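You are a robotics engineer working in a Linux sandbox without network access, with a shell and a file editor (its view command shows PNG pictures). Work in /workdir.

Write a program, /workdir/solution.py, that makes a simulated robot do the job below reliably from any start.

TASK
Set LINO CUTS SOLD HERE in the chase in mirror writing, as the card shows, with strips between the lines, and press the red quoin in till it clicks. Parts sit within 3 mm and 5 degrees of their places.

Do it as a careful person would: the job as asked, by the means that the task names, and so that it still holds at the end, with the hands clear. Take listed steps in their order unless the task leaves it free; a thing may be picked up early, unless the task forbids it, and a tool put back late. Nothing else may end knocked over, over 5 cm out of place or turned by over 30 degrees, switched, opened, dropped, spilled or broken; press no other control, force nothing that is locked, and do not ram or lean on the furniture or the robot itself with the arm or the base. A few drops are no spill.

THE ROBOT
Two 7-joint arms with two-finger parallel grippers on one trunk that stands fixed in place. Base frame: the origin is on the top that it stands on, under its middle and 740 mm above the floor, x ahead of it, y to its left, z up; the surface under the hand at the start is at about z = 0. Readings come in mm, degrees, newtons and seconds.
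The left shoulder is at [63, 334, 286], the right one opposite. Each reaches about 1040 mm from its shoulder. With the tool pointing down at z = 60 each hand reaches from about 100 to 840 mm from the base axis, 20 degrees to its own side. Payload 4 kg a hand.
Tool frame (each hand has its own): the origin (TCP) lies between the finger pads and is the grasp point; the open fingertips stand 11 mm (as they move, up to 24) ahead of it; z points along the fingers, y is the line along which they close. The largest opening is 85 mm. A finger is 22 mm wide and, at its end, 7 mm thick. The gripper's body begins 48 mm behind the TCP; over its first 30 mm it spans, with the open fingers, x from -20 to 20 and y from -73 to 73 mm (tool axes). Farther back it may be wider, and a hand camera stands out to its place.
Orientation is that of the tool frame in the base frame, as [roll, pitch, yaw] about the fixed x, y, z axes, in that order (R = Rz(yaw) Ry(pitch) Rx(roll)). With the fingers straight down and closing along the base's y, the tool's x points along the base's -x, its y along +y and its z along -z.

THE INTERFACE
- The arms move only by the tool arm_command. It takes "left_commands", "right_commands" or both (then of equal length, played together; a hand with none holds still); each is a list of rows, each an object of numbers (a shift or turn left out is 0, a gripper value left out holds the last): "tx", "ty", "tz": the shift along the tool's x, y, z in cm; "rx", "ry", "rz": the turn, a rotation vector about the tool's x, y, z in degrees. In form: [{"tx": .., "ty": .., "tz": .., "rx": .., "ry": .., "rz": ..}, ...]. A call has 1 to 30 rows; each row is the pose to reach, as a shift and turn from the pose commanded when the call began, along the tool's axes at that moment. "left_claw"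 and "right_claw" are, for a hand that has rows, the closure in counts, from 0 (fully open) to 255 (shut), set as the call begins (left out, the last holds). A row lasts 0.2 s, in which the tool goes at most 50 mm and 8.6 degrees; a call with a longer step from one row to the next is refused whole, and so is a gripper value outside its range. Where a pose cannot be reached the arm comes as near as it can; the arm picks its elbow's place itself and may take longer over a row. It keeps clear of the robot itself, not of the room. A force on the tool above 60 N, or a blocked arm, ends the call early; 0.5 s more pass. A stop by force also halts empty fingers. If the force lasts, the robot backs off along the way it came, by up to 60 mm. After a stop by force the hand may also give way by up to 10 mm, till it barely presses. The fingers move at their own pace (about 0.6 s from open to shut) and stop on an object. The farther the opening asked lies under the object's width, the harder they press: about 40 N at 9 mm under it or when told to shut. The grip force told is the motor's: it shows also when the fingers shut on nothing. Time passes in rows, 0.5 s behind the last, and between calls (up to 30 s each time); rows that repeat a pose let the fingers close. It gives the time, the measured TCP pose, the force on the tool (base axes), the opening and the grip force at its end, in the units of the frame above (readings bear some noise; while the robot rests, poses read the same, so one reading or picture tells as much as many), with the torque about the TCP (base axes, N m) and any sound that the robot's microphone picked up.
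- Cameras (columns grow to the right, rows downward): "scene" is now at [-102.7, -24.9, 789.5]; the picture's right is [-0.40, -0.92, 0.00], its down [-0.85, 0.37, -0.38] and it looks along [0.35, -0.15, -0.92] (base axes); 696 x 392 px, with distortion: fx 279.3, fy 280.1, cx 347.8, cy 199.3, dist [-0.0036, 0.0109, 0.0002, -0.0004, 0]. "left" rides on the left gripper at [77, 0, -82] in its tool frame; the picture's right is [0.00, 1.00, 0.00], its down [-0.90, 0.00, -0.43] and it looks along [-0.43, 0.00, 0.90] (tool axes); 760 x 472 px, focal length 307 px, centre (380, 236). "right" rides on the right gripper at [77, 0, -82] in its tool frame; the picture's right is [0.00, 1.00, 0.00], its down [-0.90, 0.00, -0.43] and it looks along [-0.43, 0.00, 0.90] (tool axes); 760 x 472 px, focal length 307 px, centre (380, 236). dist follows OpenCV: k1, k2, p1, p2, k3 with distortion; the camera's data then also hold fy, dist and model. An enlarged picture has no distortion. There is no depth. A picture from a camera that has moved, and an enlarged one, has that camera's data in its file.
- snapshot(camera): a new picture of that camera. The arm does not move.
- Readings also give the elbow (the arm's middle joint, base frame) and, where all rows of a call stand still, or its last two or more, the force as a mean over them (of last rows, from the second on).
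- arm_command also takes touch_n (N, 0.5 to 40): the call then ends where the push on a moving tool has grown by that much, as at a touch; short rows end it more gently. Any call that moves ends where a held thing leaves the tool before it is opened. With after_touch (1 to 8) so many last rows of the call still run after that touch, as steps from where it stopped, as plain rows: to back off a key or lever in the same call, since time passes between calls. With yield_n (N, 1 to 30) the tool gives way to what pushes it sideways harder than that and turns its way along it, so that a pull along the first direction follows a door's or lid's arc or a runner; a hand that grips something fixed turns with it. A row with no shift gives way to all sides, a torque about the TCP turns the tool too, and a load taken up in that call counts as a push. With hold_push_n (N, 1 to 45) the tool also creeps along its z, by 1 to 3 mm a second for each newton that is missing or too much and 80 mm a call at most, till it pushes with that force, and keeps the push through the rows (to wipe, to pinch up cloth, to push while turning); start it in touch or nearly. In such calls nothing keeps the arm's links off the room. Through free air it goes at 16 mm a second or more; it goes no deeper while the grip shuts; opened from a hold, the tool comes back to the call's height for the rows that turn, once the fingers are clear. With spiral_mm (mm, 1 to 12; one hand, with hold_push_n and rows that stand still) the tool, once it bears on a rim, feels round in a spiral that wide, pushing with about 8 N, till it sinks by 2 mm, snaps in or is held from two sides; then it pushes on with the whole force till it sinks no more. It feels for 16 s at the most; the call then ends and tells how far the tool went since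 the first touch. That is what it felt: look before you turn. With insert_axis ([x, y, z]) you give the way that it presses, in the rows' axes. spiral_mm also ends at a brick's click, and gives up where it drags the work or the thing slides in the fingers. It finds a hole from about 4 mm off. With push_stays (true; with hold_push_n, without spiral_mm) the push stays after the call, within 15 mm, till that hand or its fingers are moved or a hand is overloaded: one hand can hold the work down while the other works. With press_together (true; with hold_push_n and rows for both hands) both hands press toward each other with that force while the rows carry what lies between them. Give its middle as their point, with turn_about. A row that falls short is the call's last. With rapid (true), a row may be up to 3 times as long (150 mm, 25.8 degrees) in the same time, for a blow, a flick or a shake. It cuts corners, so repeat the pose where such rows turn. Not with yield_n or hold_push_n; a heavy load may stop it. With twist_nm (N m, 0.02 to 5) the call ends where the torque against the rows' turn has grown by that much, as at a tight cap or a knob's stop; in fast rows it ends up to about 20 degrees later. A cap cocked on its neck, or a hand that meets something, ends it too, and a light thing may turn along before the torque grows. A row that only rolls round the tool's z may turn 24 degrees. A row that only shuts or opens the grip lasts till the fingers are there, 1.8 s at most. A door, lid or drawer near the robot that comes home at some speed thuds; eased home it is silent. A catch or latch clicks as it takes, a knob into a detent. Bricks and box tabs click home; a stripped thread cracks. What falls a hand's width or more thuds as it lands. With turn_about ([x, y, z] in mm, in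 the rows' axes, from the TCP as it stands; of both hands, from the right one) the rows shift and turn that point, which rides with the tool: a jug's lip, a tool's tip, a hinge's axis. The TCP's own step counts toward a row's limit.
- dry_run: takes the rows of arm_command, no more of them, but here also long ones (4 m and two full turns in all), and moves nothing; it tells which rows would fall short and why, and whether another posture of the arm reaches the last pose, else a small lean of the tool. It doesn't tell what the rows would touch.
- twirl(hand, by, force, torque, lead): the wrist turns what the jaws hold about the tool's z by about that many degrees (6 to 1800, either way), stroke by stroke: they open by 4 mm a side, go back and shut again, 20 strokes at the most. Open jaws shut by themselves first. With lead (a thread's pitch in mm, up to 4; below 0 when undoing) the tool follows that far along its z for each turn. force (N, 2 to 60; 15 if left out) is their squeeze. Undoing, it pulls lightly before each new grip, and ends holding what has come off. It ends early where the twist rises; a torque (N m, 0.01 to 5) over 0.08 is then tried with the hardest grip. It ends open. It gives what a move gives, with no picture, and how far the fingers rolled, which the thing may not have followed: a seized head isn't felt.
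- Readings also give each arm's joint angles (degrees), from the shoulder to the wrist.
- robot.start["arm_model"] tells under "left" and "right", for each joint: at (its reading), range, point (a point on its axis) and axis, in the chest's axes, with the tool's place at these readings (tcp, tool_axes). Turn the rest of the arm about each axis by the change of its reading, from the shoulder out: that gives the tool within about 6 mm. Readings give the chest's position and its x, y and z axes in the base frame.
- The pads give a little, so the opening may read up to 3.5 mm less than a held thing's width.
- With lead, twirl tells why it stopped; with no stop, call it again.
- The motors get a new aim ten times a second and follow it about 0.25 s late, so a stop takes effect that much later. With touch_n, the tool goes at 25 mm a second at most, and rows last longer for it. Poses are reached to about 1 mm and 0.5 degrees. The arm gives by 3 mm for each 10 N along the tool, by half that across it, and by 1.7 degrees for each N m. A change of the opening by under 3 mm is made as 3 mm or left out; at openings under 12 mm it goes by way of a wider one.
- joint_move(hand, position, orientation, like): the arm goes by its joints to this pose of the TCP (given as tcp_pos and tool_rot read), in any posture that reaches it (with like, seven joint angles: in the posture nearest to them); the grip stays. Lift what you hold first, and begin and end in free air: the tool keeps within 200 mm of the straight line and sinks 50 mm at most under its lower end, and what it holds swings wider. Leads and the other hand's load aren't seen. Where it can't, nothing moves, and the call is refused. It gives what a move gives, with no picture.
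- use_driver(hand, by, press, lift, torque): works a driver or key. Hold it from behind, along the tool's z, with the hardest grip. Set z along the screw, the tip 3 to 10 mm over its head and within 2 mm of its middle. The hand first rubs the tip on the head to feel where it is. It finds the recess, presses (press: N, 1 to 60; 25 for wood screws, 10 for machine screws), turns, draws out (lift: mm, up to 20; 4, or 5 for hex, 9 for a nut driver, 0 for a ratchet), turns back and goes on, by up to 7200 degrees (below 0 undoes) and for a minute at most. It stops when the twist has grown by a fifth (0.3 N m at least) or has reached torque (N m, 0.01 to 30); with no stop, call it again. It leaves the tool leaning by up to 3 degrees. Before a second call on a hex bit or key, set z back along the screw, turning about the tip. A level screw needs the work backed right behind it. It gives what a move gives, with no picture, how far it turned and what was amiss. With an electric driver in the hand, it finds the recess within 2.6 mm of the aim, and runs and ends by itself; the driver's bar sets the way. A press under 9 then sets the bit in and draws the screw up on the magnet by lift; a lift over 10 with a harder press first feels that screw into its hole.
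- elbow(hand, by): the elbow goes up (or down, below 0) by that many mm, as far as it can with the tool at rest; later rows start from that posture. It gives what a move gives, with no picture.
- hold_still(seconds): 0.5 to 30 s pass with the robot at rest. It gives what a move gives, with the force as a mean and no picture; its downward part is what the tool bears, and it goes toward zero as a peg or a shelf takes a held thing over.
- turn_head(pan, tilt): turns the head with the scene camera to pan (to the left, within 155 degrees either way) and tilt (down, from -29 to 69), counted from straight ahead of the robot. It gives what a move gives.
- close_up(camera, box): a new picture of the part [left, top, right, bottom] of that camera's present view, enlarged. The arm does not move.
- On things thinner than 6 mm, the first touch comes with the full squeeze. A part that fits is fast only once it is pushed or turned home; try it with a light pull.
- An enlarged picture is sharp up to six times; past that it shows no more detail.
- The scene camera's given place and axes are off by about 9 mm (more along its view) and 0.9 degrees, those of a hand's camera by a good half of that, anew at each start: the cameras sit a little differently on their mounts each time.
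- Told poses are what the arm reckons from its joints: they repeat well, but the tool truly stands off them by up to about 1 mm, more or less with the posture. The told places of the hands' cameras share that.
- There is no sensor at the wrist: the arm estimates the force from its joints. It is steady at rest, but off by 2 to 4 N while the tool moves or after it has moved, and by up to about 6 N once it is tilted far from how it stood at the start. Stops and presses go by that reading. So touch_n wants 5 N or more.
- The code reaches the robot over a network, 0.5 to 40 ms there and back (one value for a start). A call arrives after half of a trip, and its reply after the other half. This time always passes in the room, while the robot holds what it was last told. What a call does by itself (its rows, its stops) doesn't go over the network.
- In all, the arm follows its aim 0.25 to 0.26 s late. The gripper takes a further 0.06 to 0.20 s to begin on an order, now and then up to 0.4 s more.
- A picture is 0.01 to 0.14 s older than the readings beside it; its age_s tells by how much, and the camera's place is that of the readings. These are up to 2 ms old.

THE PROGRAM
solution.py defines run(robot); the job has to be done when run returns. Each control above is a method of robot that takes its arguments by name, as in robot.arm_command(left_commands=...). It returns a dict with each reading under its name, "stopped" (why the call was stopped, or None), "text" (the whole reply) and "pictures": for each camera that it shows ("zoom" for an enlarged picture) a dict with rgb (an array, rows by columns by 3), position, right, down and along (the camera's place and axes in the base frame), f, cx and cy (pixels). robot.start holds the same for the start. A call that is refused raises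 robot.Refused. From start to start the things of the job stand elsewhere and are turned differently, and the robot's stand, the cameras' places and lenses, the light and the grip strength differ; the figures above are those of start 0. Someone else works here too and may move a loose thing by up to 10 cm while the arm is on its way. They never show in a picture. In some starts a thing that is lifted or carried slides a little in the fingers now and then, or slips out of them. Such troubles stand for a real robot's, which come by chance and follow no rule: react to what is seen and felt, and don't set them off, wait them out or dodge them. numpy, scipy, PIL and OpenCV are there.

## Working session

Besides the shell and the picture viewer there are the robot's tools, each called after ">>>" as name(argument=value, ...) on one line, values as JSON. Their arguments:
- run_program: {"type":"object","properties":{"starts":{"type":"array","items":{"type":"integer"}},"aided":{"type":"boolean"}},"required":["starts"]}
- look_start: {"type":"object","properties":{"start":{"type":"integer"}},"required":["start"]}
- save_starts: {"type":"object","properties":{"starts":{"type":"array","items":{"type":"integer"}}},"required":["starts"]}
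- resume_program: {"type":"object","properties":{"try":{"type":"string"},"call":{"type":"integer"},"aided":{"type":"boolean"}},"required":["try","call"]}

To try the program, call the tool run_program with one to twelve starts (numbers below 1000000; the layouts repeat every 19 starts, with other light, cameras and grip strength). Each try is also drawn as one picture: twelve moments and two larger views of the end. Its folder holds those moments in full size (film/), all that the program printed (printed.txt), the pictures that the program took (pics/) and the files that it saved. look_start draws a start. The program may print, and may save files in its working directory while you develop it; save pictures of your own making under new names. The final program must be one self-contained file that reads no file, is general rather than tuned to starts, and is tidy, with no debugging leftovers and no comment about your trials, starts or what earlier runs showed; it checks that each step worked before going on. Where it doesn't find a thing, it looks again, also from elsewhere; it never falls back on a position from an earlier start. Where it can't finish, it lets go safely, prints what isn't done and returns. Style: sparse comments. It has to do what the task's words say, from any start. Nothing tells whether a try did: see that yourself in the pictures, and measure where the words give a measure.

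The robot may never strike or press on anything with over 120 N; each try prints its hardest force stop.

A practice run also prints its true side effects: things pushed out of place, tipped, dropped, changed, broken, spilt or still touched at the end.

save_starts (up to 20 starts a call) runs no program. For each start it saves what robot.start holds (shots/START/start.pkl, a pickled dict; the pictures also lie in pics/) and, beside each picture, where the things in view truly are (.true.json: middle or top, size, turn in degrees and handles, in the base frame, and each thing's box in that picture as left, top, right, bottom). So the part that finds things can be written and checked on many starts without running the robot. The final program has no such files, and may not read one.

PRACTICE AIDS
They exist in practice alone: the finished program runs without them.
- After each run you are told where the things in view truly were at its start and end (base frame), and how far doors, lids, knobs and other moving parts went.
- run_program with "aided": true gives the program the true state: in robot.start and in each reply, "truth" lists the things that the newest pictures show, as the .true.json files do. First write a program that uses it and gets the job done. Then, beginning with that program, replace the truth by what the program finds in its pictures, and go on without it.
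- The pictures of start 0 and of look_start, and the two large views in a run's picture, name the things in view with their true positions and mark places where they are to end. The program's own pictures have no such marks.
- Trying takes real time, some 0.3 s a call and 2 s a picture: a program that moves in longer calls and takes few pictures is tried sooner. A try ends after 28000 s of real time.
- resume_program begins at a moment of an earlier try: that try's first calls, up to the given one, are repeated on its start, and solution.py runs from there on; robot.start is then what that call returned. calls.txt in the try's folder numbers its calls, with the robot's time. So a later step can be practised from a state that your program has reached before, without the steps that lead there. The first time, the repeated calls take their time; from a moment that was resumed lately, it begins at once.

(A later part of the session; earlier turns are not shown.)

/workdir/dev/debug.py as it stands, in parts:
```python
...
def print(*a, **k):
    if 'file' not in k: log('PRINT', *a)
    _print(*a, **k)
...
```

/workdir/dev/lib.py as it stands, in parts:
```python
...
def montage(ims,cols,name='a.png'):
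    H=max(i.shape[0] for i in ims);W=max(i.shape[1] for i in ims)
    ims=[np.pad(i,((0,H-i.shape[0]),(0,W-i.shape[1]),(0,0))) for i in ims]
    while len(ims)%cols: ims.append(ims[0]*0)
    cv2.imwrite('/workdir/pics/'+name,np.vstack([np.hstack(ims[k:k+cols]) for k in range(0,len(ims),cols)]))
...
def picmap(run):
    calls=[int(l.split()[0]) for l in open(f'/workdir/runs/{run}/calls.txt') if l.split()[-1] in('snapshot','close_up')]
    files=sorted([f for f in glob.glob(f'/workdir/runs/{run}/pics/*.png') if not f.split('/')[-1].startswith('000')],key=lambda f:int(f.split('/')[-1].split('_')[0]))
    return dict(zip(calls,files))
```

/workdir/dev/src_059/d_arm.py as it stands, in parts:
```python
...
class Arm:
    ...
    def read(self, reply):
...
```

```bash
cd /workdir && cat > dev/t107.py <<'E'
exec(open('/workdir/dev/lib.py').read())
M=picmap('059_start423')
ks=[k for k in M if 326<=k<=470]
print([(k,M[k].split('/')[-1]) for k in ks])
E
python3 dev/t107.py
```

```text
[(329, '372_scene.png'), (330, '373_scene.png'), (331, '374_zoom.png'), (333, '376_right.png'), (334, '377_right.png'), (337, '380_right.png'), (339, '382_right.png'), (342, '385_right.png'), (352, '395_right.png'), (357, '401_scene.png'), (364, '408_right.png'), (395, '440_right.png'), (397, '442_right.png'), (402, '448_right.png'), (405, '451_right.png'), (408, '454_scene.png'), (415, '461_right.png'), (434, '481_right.png'), (436, '483_right.png'), (438, '485_right.png'), (441, '488_right.png'), (445, '492_scene.png'), (452, '499_right.png'), (461, '508_scene.png'), (462, '509_scene.png'), (463, '510_zoom.png'), (465, '512_right.png'), (466, '513_right.png'), (468, '515_scene.png'), (469, '516_scene.png')]
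```

```bash
cd /workdir && cat > dev/t107.py <<'E'
exec(open('/workdir/dev/lib.py').read())
M=picmap('059_start423')
ims=[]
for k in (337,339,352,364,395,402,415,434,436):
    im=cv2.imread(M[k])
    im=cv2.resize(im[86:472,130:630],None,fx=1.2,fy=1.2)
    cv2.putText(im,str(k),(8,24),0,0.8,(0,0,255),2); ims.append(im)
montage(ims,3)
E
python3 dev/t107.py
```

```text
(no output)
```

View /workdir/pics/a.png

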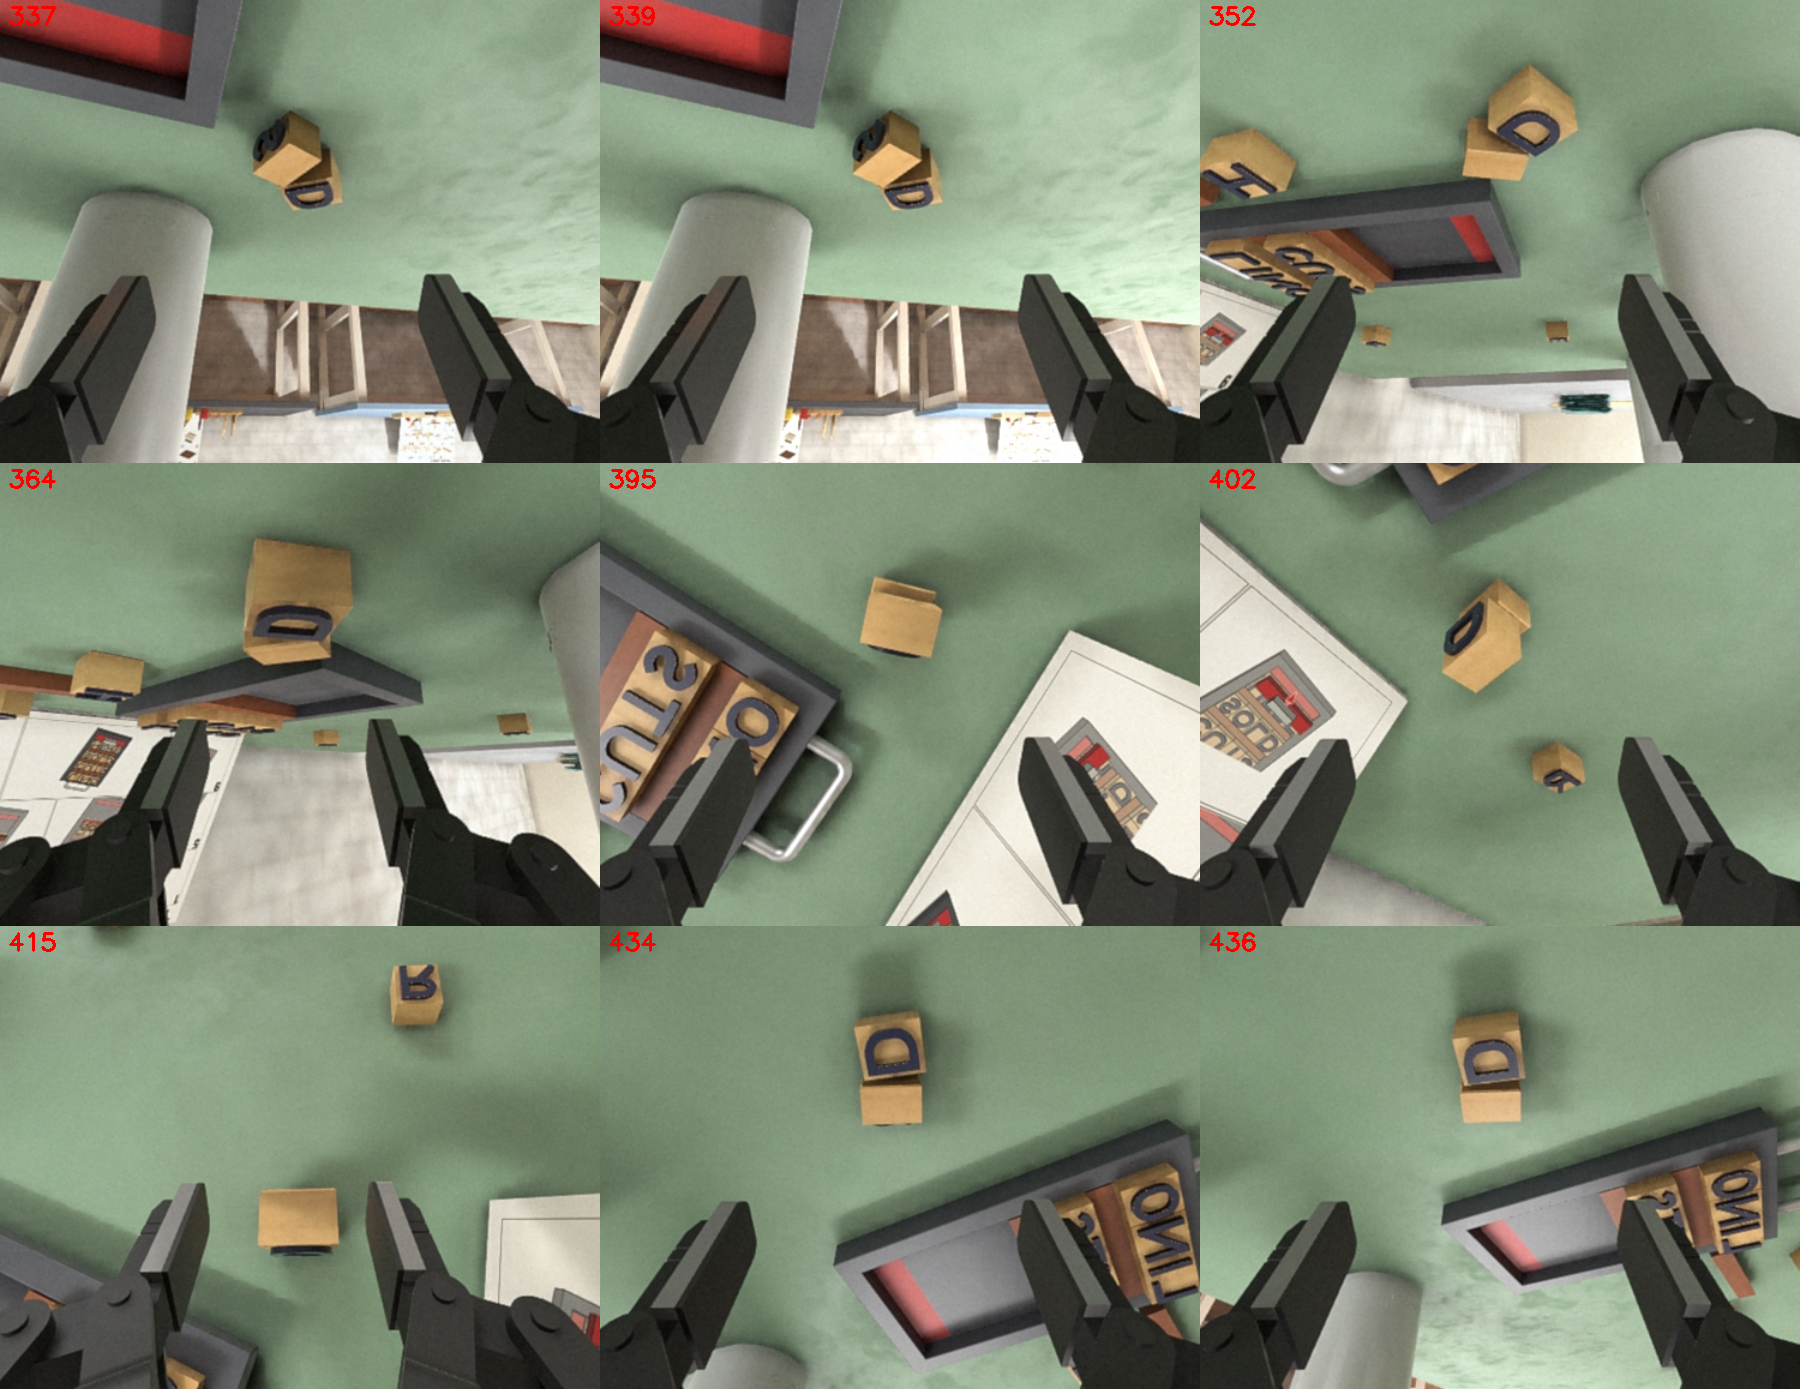

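```bash
cd /workdir && cat dev/src/c_room.py
```

```text
# ---------------------------------------------------------------- reach and room

SHOULDER = dict(left=np.array([60, 330, 285.8]), right=np.array([60, -330, 285.8]))
UPPER, FORE, WRIST = 420.8, 314.4, 309.5
LIMITS, LAST_LIMIT = 8, 6
# The room that is left to the wall and the boards, before and after the cameras are calibrated.
FIRST_DOUBT, DOUBT = 35.0, 14.0
CAMERA, GAZE = np.array([77.0, 0, -82]), np.array([-0.31, 0, 0.95])


def state_of(pose):
    """Place, yaw and lean of a tool pose: the numbers in which ways are planned."""
    lean = unit(np.cross([0, 0, -1], pose[:3, 2])) * np.degrees(np.arccos(np.clip(-pose[2, 2], -1, 1)))
    return np.r_[pose[:3, 3], yaw_of(twist(np.r_[0, 0, 0, -lean]) @ pose @ DOWN), lean[:2]]


def poses_of(states):
    poses = np.tile(np.eye(4), (len(states), 1, 1))
    lean = Rotation.from_rotvec(states[:, [4, 5, 3]] * [1, 1, 0], degrees=True)
    poses[:, :3, :3] = (lean * Rotation.from_rotvec(states[:, 3:4] * [0, 0, 1], degrees=True)).as_matrix()
    poses[:, :3, 3] = states[:, :3]
    return poses @ DOWN


def between(start, end, step, turn=7.5):
    """Tool poses from one state to another, gentle at both ends."""
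    change = end - start
    count = max(np.linalg.norm(change[:3]) / step, (abs(change[3]) + np.linalg.norm(change[4:])) / turn)
    ticks = np.arange(int(np.ceil(count + 1)))
    shares = np.cumsum(np.minimum(1, np.minimum(ticks + 1, ticks[::-1] + 1) / 2))
    return poses_of(start + change * (shares / shares[-1])[:, None])


def posture(side, poses):
    """With the elbow up: the elbow's places, the arm's bearings, the last joint, and how far each limit is."""
    reach = poses[:, :3, 3] - WRIST * poses[:, :3, 2] - SHOULDER[side]
    length = np.linalg.norm(reach, axis=1)
    bearing = np.arctan2(reach[:, 1], reach[:, 0])
    lift = np.arccos(reach[:, 2] / length) - np.arccos(
        np.clip((UPPER ** 2 + length ** 2 - FORE ** 2) / (2 * UPPER * length), -1, 1))
    bend = np.arccos(np.clip((length ** 2 - UPPER ** 2 - FORE ** 2) / (2 * UPPER * FORE), -1, 1))
    elbow = SHOULDER[side] + UPPER * Rotation.from_euler("ZY", np.c_[bearing, lift]).apply([0, 0, 1])
    forearm = Rotation.from_euler("ZY", np.c_[bearing, lift + bend]).as_matrix()
    wrist = forearm.transpose(0, 2, 1) @ poses[:, :3, :3] * [-1, -1, 1]
    roll, pitch = np.degrees([np.arctan2(wrist[:, 1, 2], wrist[:, 0, 2]), np.arccos(wrist[:, 2, 2].clip(-1, 1))])
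    last, bearing = np.degrees([np.arctan2(wrist[:, 2, 1], -wrist[:, 2, 0]), bearing])
    angles = np.c_[pitch - 10, 110 - pitch, 110 - abs(roll), 165 - abs(last), 150 - abs(bearing)]
    return elbow, bearing, last, np.c_[length - 251, 727 - length, np.hypot(*reach.T[:2]) - 200, 3 * angles]


def hand_shape(gap):
    """The hand as balls in the tool's frame: rows of x, y, z and radius."""
    half, tip = gap / 2, fingertip(gap)
    finger = [(x, half + y, tip - z, 0) for x in (-11, 0, 11) for y, z in ((0, 0), (7, 0), (14, 13), (14, 25))]
    one_side = np.array(finger + [(0, half + 12, tip - 42, 17), (0, 30 + half / 2, -48, 24), (85, 42, -95, 24)])
    middle = [(85, 0, -95, 24), (50, 0, -125, 35), (0, 0, -68, 32)] + [(0, 0, -z, 47) for z in range(115, 320, 48)]
    return np.vstack([one_side, one_side * [1, -1, 1, 1], middle])


def arm_shape(side, poses, elbows, hand):
    """Middles and radii of the balls that make up the arm at each pose."""
    wrists = poses[:, :3, 3] - WRIST * poses[:, :3, 2]
    links = [elbows + share * (wrists - elbows) for share in (0, 0.25, 0.5, 0.75)]
    links += [elbows + share * (SHOULDER[side] - elbows) for share in (0.2, 0.4, 0.6)]
    middles = hand[:, :3] @ poses[:, :3, :3].transpose(0, 2, 1) + poses[:, None, :3, 3]
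    return np.concatenate([middles, np.stack(links, axis=1)], axis=1), np.r_[hand[:, 3], [58] * len(links)]


class Room:
    """What is known of the things on and around the table."""

    def __init__(self):
        self.chase = self.wall = self.outline = None
        self.boards, self.loose, self.done, self.doubt, self.locked = {}, [], [], FIRST_DOUBT, False

    def listen(self, reply):
        """A snap tells that the quoin has gone home, a pop that it has come loose again."""
        for sound in re.findall("snap|click|pop", str(reply.get("heard"))):
            self.locked = sound != "pop"

    def set_parts(self):
        return [Part(slot.kind, self.chase @ slot.pose) for slot in self.done]

    def parts(self):
        return self.loose + self.set_parts()

    def strays(self):
        return [part for part in self.loose if on_chase(self.chase, [part.middle(), *part.outline()], -3).any()]

    def lies_level(self, part):
        """Whether a part stands upright, on the table or wholly on the chase's bed."""
        outline = apply(np.linalg.inv(self.chase), part.outline())[:, :2]
        in_chase = part.pose[2, 3] < BED + 1 and (abs(outline) < np.add(INNER, 1.5)).all()
        return part.stands_on_table() or in_chase and slant(part.pose) < 1

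    def on_table(self, point, margin):
        return cv2.pointPolygonTest(self.outline, (float(point[0]), float(point[1])), True) > margin

    def off_wall(self, point):
        return -relative(self.wall, frame(*point))[1, 3]

    def floors(self, point):
        """Heights on which a part may lie at this point."""
        return (0, BED, RIM) if on_chase(self.chase, point, 25) else (0,)

    def filled_to(self):
        return min([slot.y - SIZE[slot.kind][1] / 2 for slot in self.done], default=INNER[1])

    def slides(self, outline, beside, length):
        """(room at the end, shift) for each way in which a thing with this outline can slide freely on the table."""
        obstacles = self.boxes(beside)
        for yaw in range(0, 360, 15):
            shift = apply(frame(yaw=yaw), (length, 0, 0))
            track = outline + np.linspace(0, shift, 7)[:, None]
            gaps = np.min([box_distance(apply(inverse, track), *bounds) for inverse, *bounds, _ in obstacles], (0, 2))
            if gaps.min() > min(gaps[0], 8) - 1 and self.on_table(outline.mean(0) + shift, 30):
                yield gaps[-1], shift

    def ways_out(self, part):
        """Shifts that are free to a part, those toward open room and the chase first."""
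        found = [(apart(frame(*shift) @ part.pose, self.chase) / 2 - min(gap, 60), shift)
                 for gap, shift in self.slides(part.outline(), part, 60)]
        return [shift for _, shift in sorted(found, key=lambda way: way[0])]

    def chase_shifts(self):
        """Shifts that are free to the chase, the short ones first."""
        points = np.vstack([rectangle(*OUTER, 8)[0], np.maximum(rectangle(*HANDLE, 8)[0], (-np.inf, 0))])
        outline = apply(self.chase, np.c_[points, [BED] * len(points)])
        return [shift for length in (45, 70, 95) for _, shift in self.slides(outline, self.chase, length)]

    def screens(self):
        return board_boxes(self.boards, 2) + [solid for part in self.set_parts() for solid in part.boxes(1.5)]

    def shunned(self):
        """The air over the chase and over the set type, where nothing should fall."""
        shapes = [(self.chase, np.multiply(size, 2)) for size in (OUTER, HANDLE)]
        shapes += [(part.pose, SIZE[part.kind]) for part in self.set_parts()]
        return [box(pose, *corners((*size[:2], 2000))[[0, -1]], 25) for pose, size in shapes]

    def fixtures(self, doubt):
        """The robot's stand, the wall and the boards as obstacles, with this much room around them."""
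        margin = np.clip(doubt + 1, 2, 15)
        found = [box(frame(), (-120, -40, 0), (50, 40, 900), margin)]
        found += [box(frame(*place[:2]), (-42, -42, 0), (42, 42, 330), margin + 3) for place in SHOULDER.values()]
        # Higher up the wall gets more room, as the elbow's way is not known closely; then comes the shelf.
        found += [box(self.wall, (-3000, -depth, height), (3000, 1000, 3000), 12)
                  for depth, height in ((doubt, -1000), (65, 480), (SHELF_DEPTH, SHELF_HEIGHT))]
        for name, other, left, right in (("card", "sheet", 200, 520), ("sheet", "card", -700, -100)):
            if name not in self.boards:
                # As long as a board has not been seen, all the place beside the other is kept for it.
                leaning = self.boards[other] @ frame(roll=-LEAN)
                found += [box(leaning, (left, -50, 0), (right, 130, BOARDS["card"][1]), doubt)]
        return found + board_boxes(self.boards, doubt)

    def boxes(self, beside=None):
        """All obstacles, leaving out the part or the chase that the hand is to work at."""
        found = self.fixtures(self.doubt)
        if beside is self.chase:
            parts = [part for part in self.loose if part not in self.strays()]
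        else:
            parts = [part for part in self.parts() if part is not beside]
            found += [box(self.chase, (-OUTER[0], -OUTER[1], 0), (*OUTER, BED), 1.5),
                      box(self.chase, (-HANDLE[0], OUTER[1], 0), (*HANDLE, RIM), 2.5)]
            for pose in (self.chase, self.chase @ frame(yaw=180)):
                found += [box(pose, (INNER[0], -OUTER[1], 0), (*OUTER, RIM), 2),
                          box(pose, (-OUTER[0], INNER[1], 0), (*OUTER, RIM), 2)]
        return found + [solid for part in parts for solid in part.boxes(2.5)]


def clearances(side, poses, hand, obstacles):
    """For each pose, how far it keeps from each limit of the arm and each obstacle; below 0 is too near."""
    poses = np.asarray(poses)
    elbows, _, _, limits = posture(side, poses)
    middles, radii = arm_shape(side, poses, elbows, hand)
    gaps = [(box_distance(apply(inverse, middles), low, high) - radii).min(1) - margin
            for inverse, low, high, margin in obstacles]
    return np.c_[limits, np.array(gaps).T, (middles[..., 2] - 1.2 * radii).min(1) - 1]
```

```bash
cd /workdir && cat dev/src/a_model.py
```

```text
"""Sets LINO CUTS SOLD HERE in the chase, strips between the lines, and presses the quoin in.

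Lengths are in mm and angles in degrees; poses are 4x4 matrices. A part's frame lies in the
middle of its underside, with y toward the top of its letter. The chase's y points to its handle.
"""
import re
from collections import Counter
from contextlib import suppress
from functools import lru_cache
from itertools import groupby, product

import cv2
import numpy as np
from scipy.ndimage import gaussian_filter1d, maximum_filter
from scipy.optimize import least_squares
from scipy.spatial.transform import Rotation

LINES = ("LINO", "CUTS", "SOLD", "HERE")
WIDTH = dict(C=25, D=26, E=23, H=28, I=16, L=24, N=32, O=28, R=26, S=22, T=25, U=28)
BODY, FACE, STROKE = 20.0, 23.0, 4.4
SIZE = {letter: (width, 30, BODY) for letter, width in WIDTH.items()}
SIZE.update(strip=(100, 16, 12), quoin=(100, 22, 12))
KNOB, CHAMFER = (44, 12, 30), 2.0
SYMMETRIC = ("H", "I", "N", "O", "S", "strip", "quoin")
OUTER, INNER, RIM, BED = (64.4, 109.6), (50.7, 96.0), 18.0, 6.0
MARK, HANDLE = -74.2, (38.0, 142.0)
BOARDS, LEAN, PROP = dict(card=(200, 328), sheet=(416, 298)), 30.0, 86.0
SHELF_DEPTH, SHELF_HEIGHT = 150.0, 750.0
DOWN = np.diag([-1.0, 1.0, -1.0, 1.0])


class Trouble(Exception):
    """A step did not work, but may when it is tried again."""


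class Blocked(Trouble):
    """An arm does not get to where it is sent."""


class Lost(Exception):
    """The job cannot go on."""


# ---------------------------------------------------------------- geometry

def frame(x=0.0, y=0.0, z=0.0, yaw=0.0, pitch=0.0, roll=0.0):
    pose = np.eye(4)
    pose[:3, :3] = Rotation.from_euler("xyz", [roll, pitch, yaw], degrees=True).as_matrix()
    pose[:3, 3] = x, y, z
    return pose


def twist(vector):
    pose = frame(*vector[:3])
    pose[:3, :3] = Rotation.from_rotvec(vector[3:], degrees=True).as_matrix()
    return pose


def untwist(pose):
    return np.r_[pose[:3, 3], Rotation.from_matrix(pose[:3, :3]).as_rotvec(degrees=True)]


def relative(base, pose):
    return np.linalg.inv(base) @ pose


def apply(pose, points):
    return np.asarray(points, float) @ pose[:3, :3].T + pose[:3, 3]


def yaw_of(pose):
    return np.degrees(np.arctan2(pose[1, 0], pose[0, 0]))


def apart(a, b):
    return np.linalg.norm(a[:2, 3] - b[:2, 3])


def wrap(angle):
    return (angle + 180) % 360 - 180


def unit(vectors):
    return vectors / np.maximum(np.linalg.norm(vectors, axis=-1, keepdims=True), 1e-9)


def ramp(value, low, high):
    return np.clip((value - low) / (high - low), 0, 1)


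def box(pose, low, high, margin):
    return np.linalg.inv(pose), low, high, margin


def box_distance(points, low, high):
    outside = np.maximum(np.asarray(low) - points, points - np.asarray(high))
    return np.linalg.norm(np.maximum(outside, 0), axis=-1) + np.minimum(outside.max(-1), 0)


def corners(size):
    return np.array(list(product((-0.5, 0.5), (-0.5, 0.5), (0, 1)))) * size


def slant(pose):
    """How far the pose's z axis is from upright."""
    return np.degrees(np.arccos(np.clip(pose[2, 2], -1, 1)))


def fingertip(gap):
    """How far the fingertips stand ahead of the TCP at this opening."""
    return np.sqrt(57.15 ** 2 - (gap / 2 - 4.9) ** 2) - 32.4


# ---------------------------------------------------------------- shapes of the parts

def arc(x, y, rx, ry, start, end):
    angles = np.radians(np.linspace(start, end, 13))
    return list(zip(x + rx * np.cos(angles), y + ry * np.sin(angles)))


def strokes(letter):
    """Middle lines of a letter as it is seen on its block, that is mirrored."""
    a, h, top = WIDTH[letter] / 2 - 4.7, 10.3, 12.5
    side = a + STROKE / 2
    stem, left = [(a, -top), (a, top)], [(-a, -top), (-a, top)]
    hook = [(-6.75, 6.7)] + arc(0, 5.15, a, 5.15, 135, -90)
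    bow = [(-8.4, 5.6)] + arc(0, 2.5, a, a, 130, 0)
    return {
        "C": [bow + [(x, -y) for x, y in bow[::-1]]],
        "D": [stem, [(a, h)] + arc(0, 2, a, a, 90, 180) + arc(0, -2, a, a, 180, 270) + [(a, -h)]],
        "E": [stem, [(a, h), (-side, h)], [(a, 0), (-6.3, 0)], [(a, -h), (-side, -h)]],
        "H": [stem, left, [(-a, 0), (a, 0)]],
        "I": [[(0, -top), (0, top)]],
        "L": [stem, [(a, -h), (-side, -h)]],
        "N": [stem, left, [(-a, -10.5), (a, 10.5)]],
        "O": [arc(0, 1, a, a, 0, 180) + arc(0, -1, a, a, 180, 360) + [(a, 1)]],
        "R": [stem, [(a, h)] + arc(-2.3, 4.7, 5.6, 5.6, 90, 270) + [(a, -0.9)], [(0, -0.9), (-8.8, -11.3)]],
        "S": [hook + [(-x, -y) for x, y in hook[-2::-1]]],
        "T": [[(-side, h), (side, h)], [(0, h), (0, -top)]],
        "U": [[(-a, top)] + arc(0, -1, a, a, 180, 360) + [(a, top)]],
    }[letter]


@lru_cache(None)
def glyph(letter):
    """The letter as a picture of 0.1 mm a pixel; rows run along y and the middle is at 200."""
    picture = np.zeros((401, 401), np.uint8)
    y, x = (np.mgrid[:401, :401] - 200) / 10
    for line in strokes(letter):
        line = np.array(line)
        for start, end in zip(line, line[1:]):
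            u, v = unit(end - start)
            along = (x - start[0]) * u + (y - start[1]) * v
            across = (x - start[0]) * v - (y - start[1]) * u
            picture[(along >= 0) & (along <= np.linalg.norm(end - start)) & (abs(across) <= STROKE / 2)] = 1
        for joint in line[1:-1]:
            picture[np.hypot(x - joint[0], y - joint[1]) <= STROKE / 2] = 1
    return picture.astype(np.float32)


def colour_of(kind):
    return "wood" if kind in WIDTH else kind


def kinds_of(colour):
    return tuple(kind for kind in SIZE if colour_of(kind) == colour)


def height_of(kind):
    return FACE if kind in WIDTH else KNOB[2] if kind == "quoin" else SIZE[kind][2]


def stance(kind, pitch=0, roll=0):
    """The pose of a part that is turned so and lies on the origin."""
    turn = frame(pitch=pitch, roll=roll)
    points = apply(turn, corners((*SIZE[kind][:2], height_of(kind))))
    return frame(*-points.mean(0)[:2], -points[:, 2].min()) @ turn


def stances(kind):
    """All the ways in which a part can lie."""
    turns = [(0, 0), (0, 90)] + [(90, 0)] * (kind in WIDTH) + [(0, 180)] * (kind != "strip")
    turns += [(0, -90), (-90, 0)] * (kind not in SYMMETRIC)
    return [stance(kind, *turn) for turn in turns]


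class Part:
    def __init__(self, kind, pose, sure=True):
        self.kind, self.pose, self.sure = kind, pose, sure

    def middle(self):
        return apply(self.pose, (0, 0, SIZE[self.kind][2] / 2))

    def turns_needed(self):
        return round(slant(self.pose) / 90)

    def stands_on_table(self):
        return not self.turns_needed() and self.pose[2, 3] < 1

    def solids(self):
        return [SIZE[self.kind], KNOB] if self.kind == "quoin" else [(*SIZE[self.kind][:2], height_of(self.kind))]

    def boxes(self, margin):
        return [box(self.pose, *corners(size)[[0, -1]], margin) for size in self.solids()]

    def outline(self):
        return apply(self.pose, corners(SIZE[self.kind]))

    def distance(self, point):
        return min(box_distance(apply(inverse, point), low, high) for inverse, low, high, _ in self.boxes(0))


def sample(picture, pixels):
    maps = np.asarray(pixels, np.float32).reshape(-1, pixels.shape[-2], 2)
    values = cv2.remap(picture, maps, None, cv2.INTER_LINEAR, borderMode=cv2.BORDER_REPLICATE)
    return values.reshape(pixels.shape[:-1] + picture.shape[2:])


# Mixes of red, green and blue that rise across an edge, going outward, and the power that the colours are raised to:
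# a blurred edge between bright and dark is steepest at its true place only in linear light.
INTO_WOOD, OFF_WOOD, OFF_RED = (1, -0.2, -0.8, 1.8), (-1, 0.8, 0.2, 1.8), (-1, 1.2, 0, 1.5)
INTO_GREEN, LIGHTER, DARKER = (-0.5, 1, -0.5, 1), (0.33, 0.33, 0.33, 1), (-0.33, -0.33, -0.33, 1)


def edge(points, normals, near, far, mix):
    """Rows of x, y, the normal, the edge's height on a side facing the camera or away, and the mix."""
    return np.c_[points, normals, np.tile([near, far, *mix], (len(points), 1))]


def rectangle(half_x, half_y, step):
    points, normals = [], []
    for sign in (-1, 1):
        for x in np.linspace(1.5 - half_x, half_x - 1.5, max(8, int(2 * half_x / step))):
            points.append((x, sign * half_y)), normals.append((0, sign))
        for y in np.linspace(1.5 - half_y, half_y - 1.5, max(8, int(2 * half_y / step))):
            points.append((sign * half_x, y)), normals.append((sign, 0))
    return np.array(points), np.array(normals, float)


@lru_cache(None)
def letter_edges(letter):
    soft = cv2.GaussianBlur(glyph(letter), (0, 0), 3)
    contours = cv2.findContours((soft > 0.5).astype(np.uint8), cv2.RETR_LIST, cv2.CHAIN_APPROX_NONE)[0]
    pixels = np.vstack([contour[::8, 0] for contour in contours])
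    column, row = pixels.T
    slope = np.stack([part[row, column] for part in np.gradient(soft)[::-1]], axis=1)
    steep = np.linalg.norm(slope, axis=1)
    points = (pixels - unit(slope) * ((soft[row, column] - 0.5) / steep)[:, None] - 200) / 10
    return edge(points, -unit(slope), BODY, FACE, INTO_WOOD)[steep > 0.93 * np.median(steep)]


@lru_cache(None)
def part_edges(kind):
    x, y, z = SIZE[kind]
    if kind in WIDTH:
        return np.vstack([letter_edges(kind), edge(*rectangle(x / 2, y / 2, 1.5), 0, z, OFF_WOOD)])
    points, normals = rectangle(x / 2, y / 2, 1.5)
    keep, ends = (abs(points[:, 0]) > 30) | (kind == "strip"), normals[:, 0] != 0
    return np.vstack([edge(points[keep], normals[keep], CHAMFER * (kind == "quoin"), z, OFF_RED),
                      edge(points[ends], normals[ends], z, np.nan, DARKER)])


def chase_edges(filled_to=INNER[1]):
    """The top edges of the rim; its foot is lost in shadow."""
    points, normals = rectangle(*OUTER, 2.5)
    free = (normals[:, 1] < 1) | (abs(points[:, 0]) > 40)
    points, normals = points[free], normals[free]
    outer = [edge(points, normals, RIM, np.nan, DARKER), edge(points, normals, np.nan, RIM, INTO_GREEN)]
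    points, normals = rectangle(*INNER, 2.5)
    free = (points[:, 1] < filled_to - 25) | (filled_to >= INNER[1])
    return np.vstack(outer + [edge(points[free], normals[free], np.nan, RIM, LIGHTER)])


def on_board(across, up):
    """The points of a grid on a leaning board, in the frame of the middle of its foot."""
    across, up = np.reshape(np.meshgrid(across, up), (2, -1))
    return np.c_[across, up * np.sin(np.radians(LEAN)), 3 + up * np.cos(np.radians(LEAN))]


def board_corners(name, pose):
    width, height = BOARDS[name]
    return apply(pose, on_board((-width / 2, width / 2), (0, height)))


def board_boxes(boards, margin):
    """The boards with what they lean on: a narrow prop for the card, a full stand for the sheet."""
    boxes = []
    for name, pose in boards.items():
        width, height = BOARDS[name]
        for half, depth in ((width / 2, 130),) if name == "sheet" else ((width / 2, 12), (PROP / 2, 130)):
            boxes.append(box(pose @ frame(roll=-LEAN), (-half, -1.5, 0), (half, depth, height + 5), margin))
    return boxes


def board_marks(name):
    """What a board should show: a colour, 1 for its presence or -1 for its absence, and where."""
    half, sides = BOARDS[name][0] / 2, np.array([[-1], [1]])
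    across, up, bar = np.linspace(9 - half, half - 9, 12), np.linspace(10, 170, 6), np.linspace(-58, 58, 6)
    marks = [("paper", 1, on_board(across, (3, 8))), ("table", 1, on_board(across, (-4, -10)) * (1, 2, 0)),
             ("paper", 1, on_board(sides * (half - 3, half - 8), up)),
             ("paper", -1, on_board(sides * (half + 3, half + 9), up / 2))]
    if name == "sheet":
        pictures = [on_board(x + bar[::2] / 6, y + bar[1::2] / 3) for x, y in ((-153, 218), (-26, 50), (126, 46))]
        return marks + [("paper", 1, on_board((-95, 48, 172), up[:3]))] + [("paper", -1, points) for points in pictures]
    return marks + [("quoin", 1, on_board(bar, (37, 53))), ("strip", 1, on_board(bar, (108, 165, 223))),
                    ("paper", -1, on_board(sides * 72, up + 10))]
```

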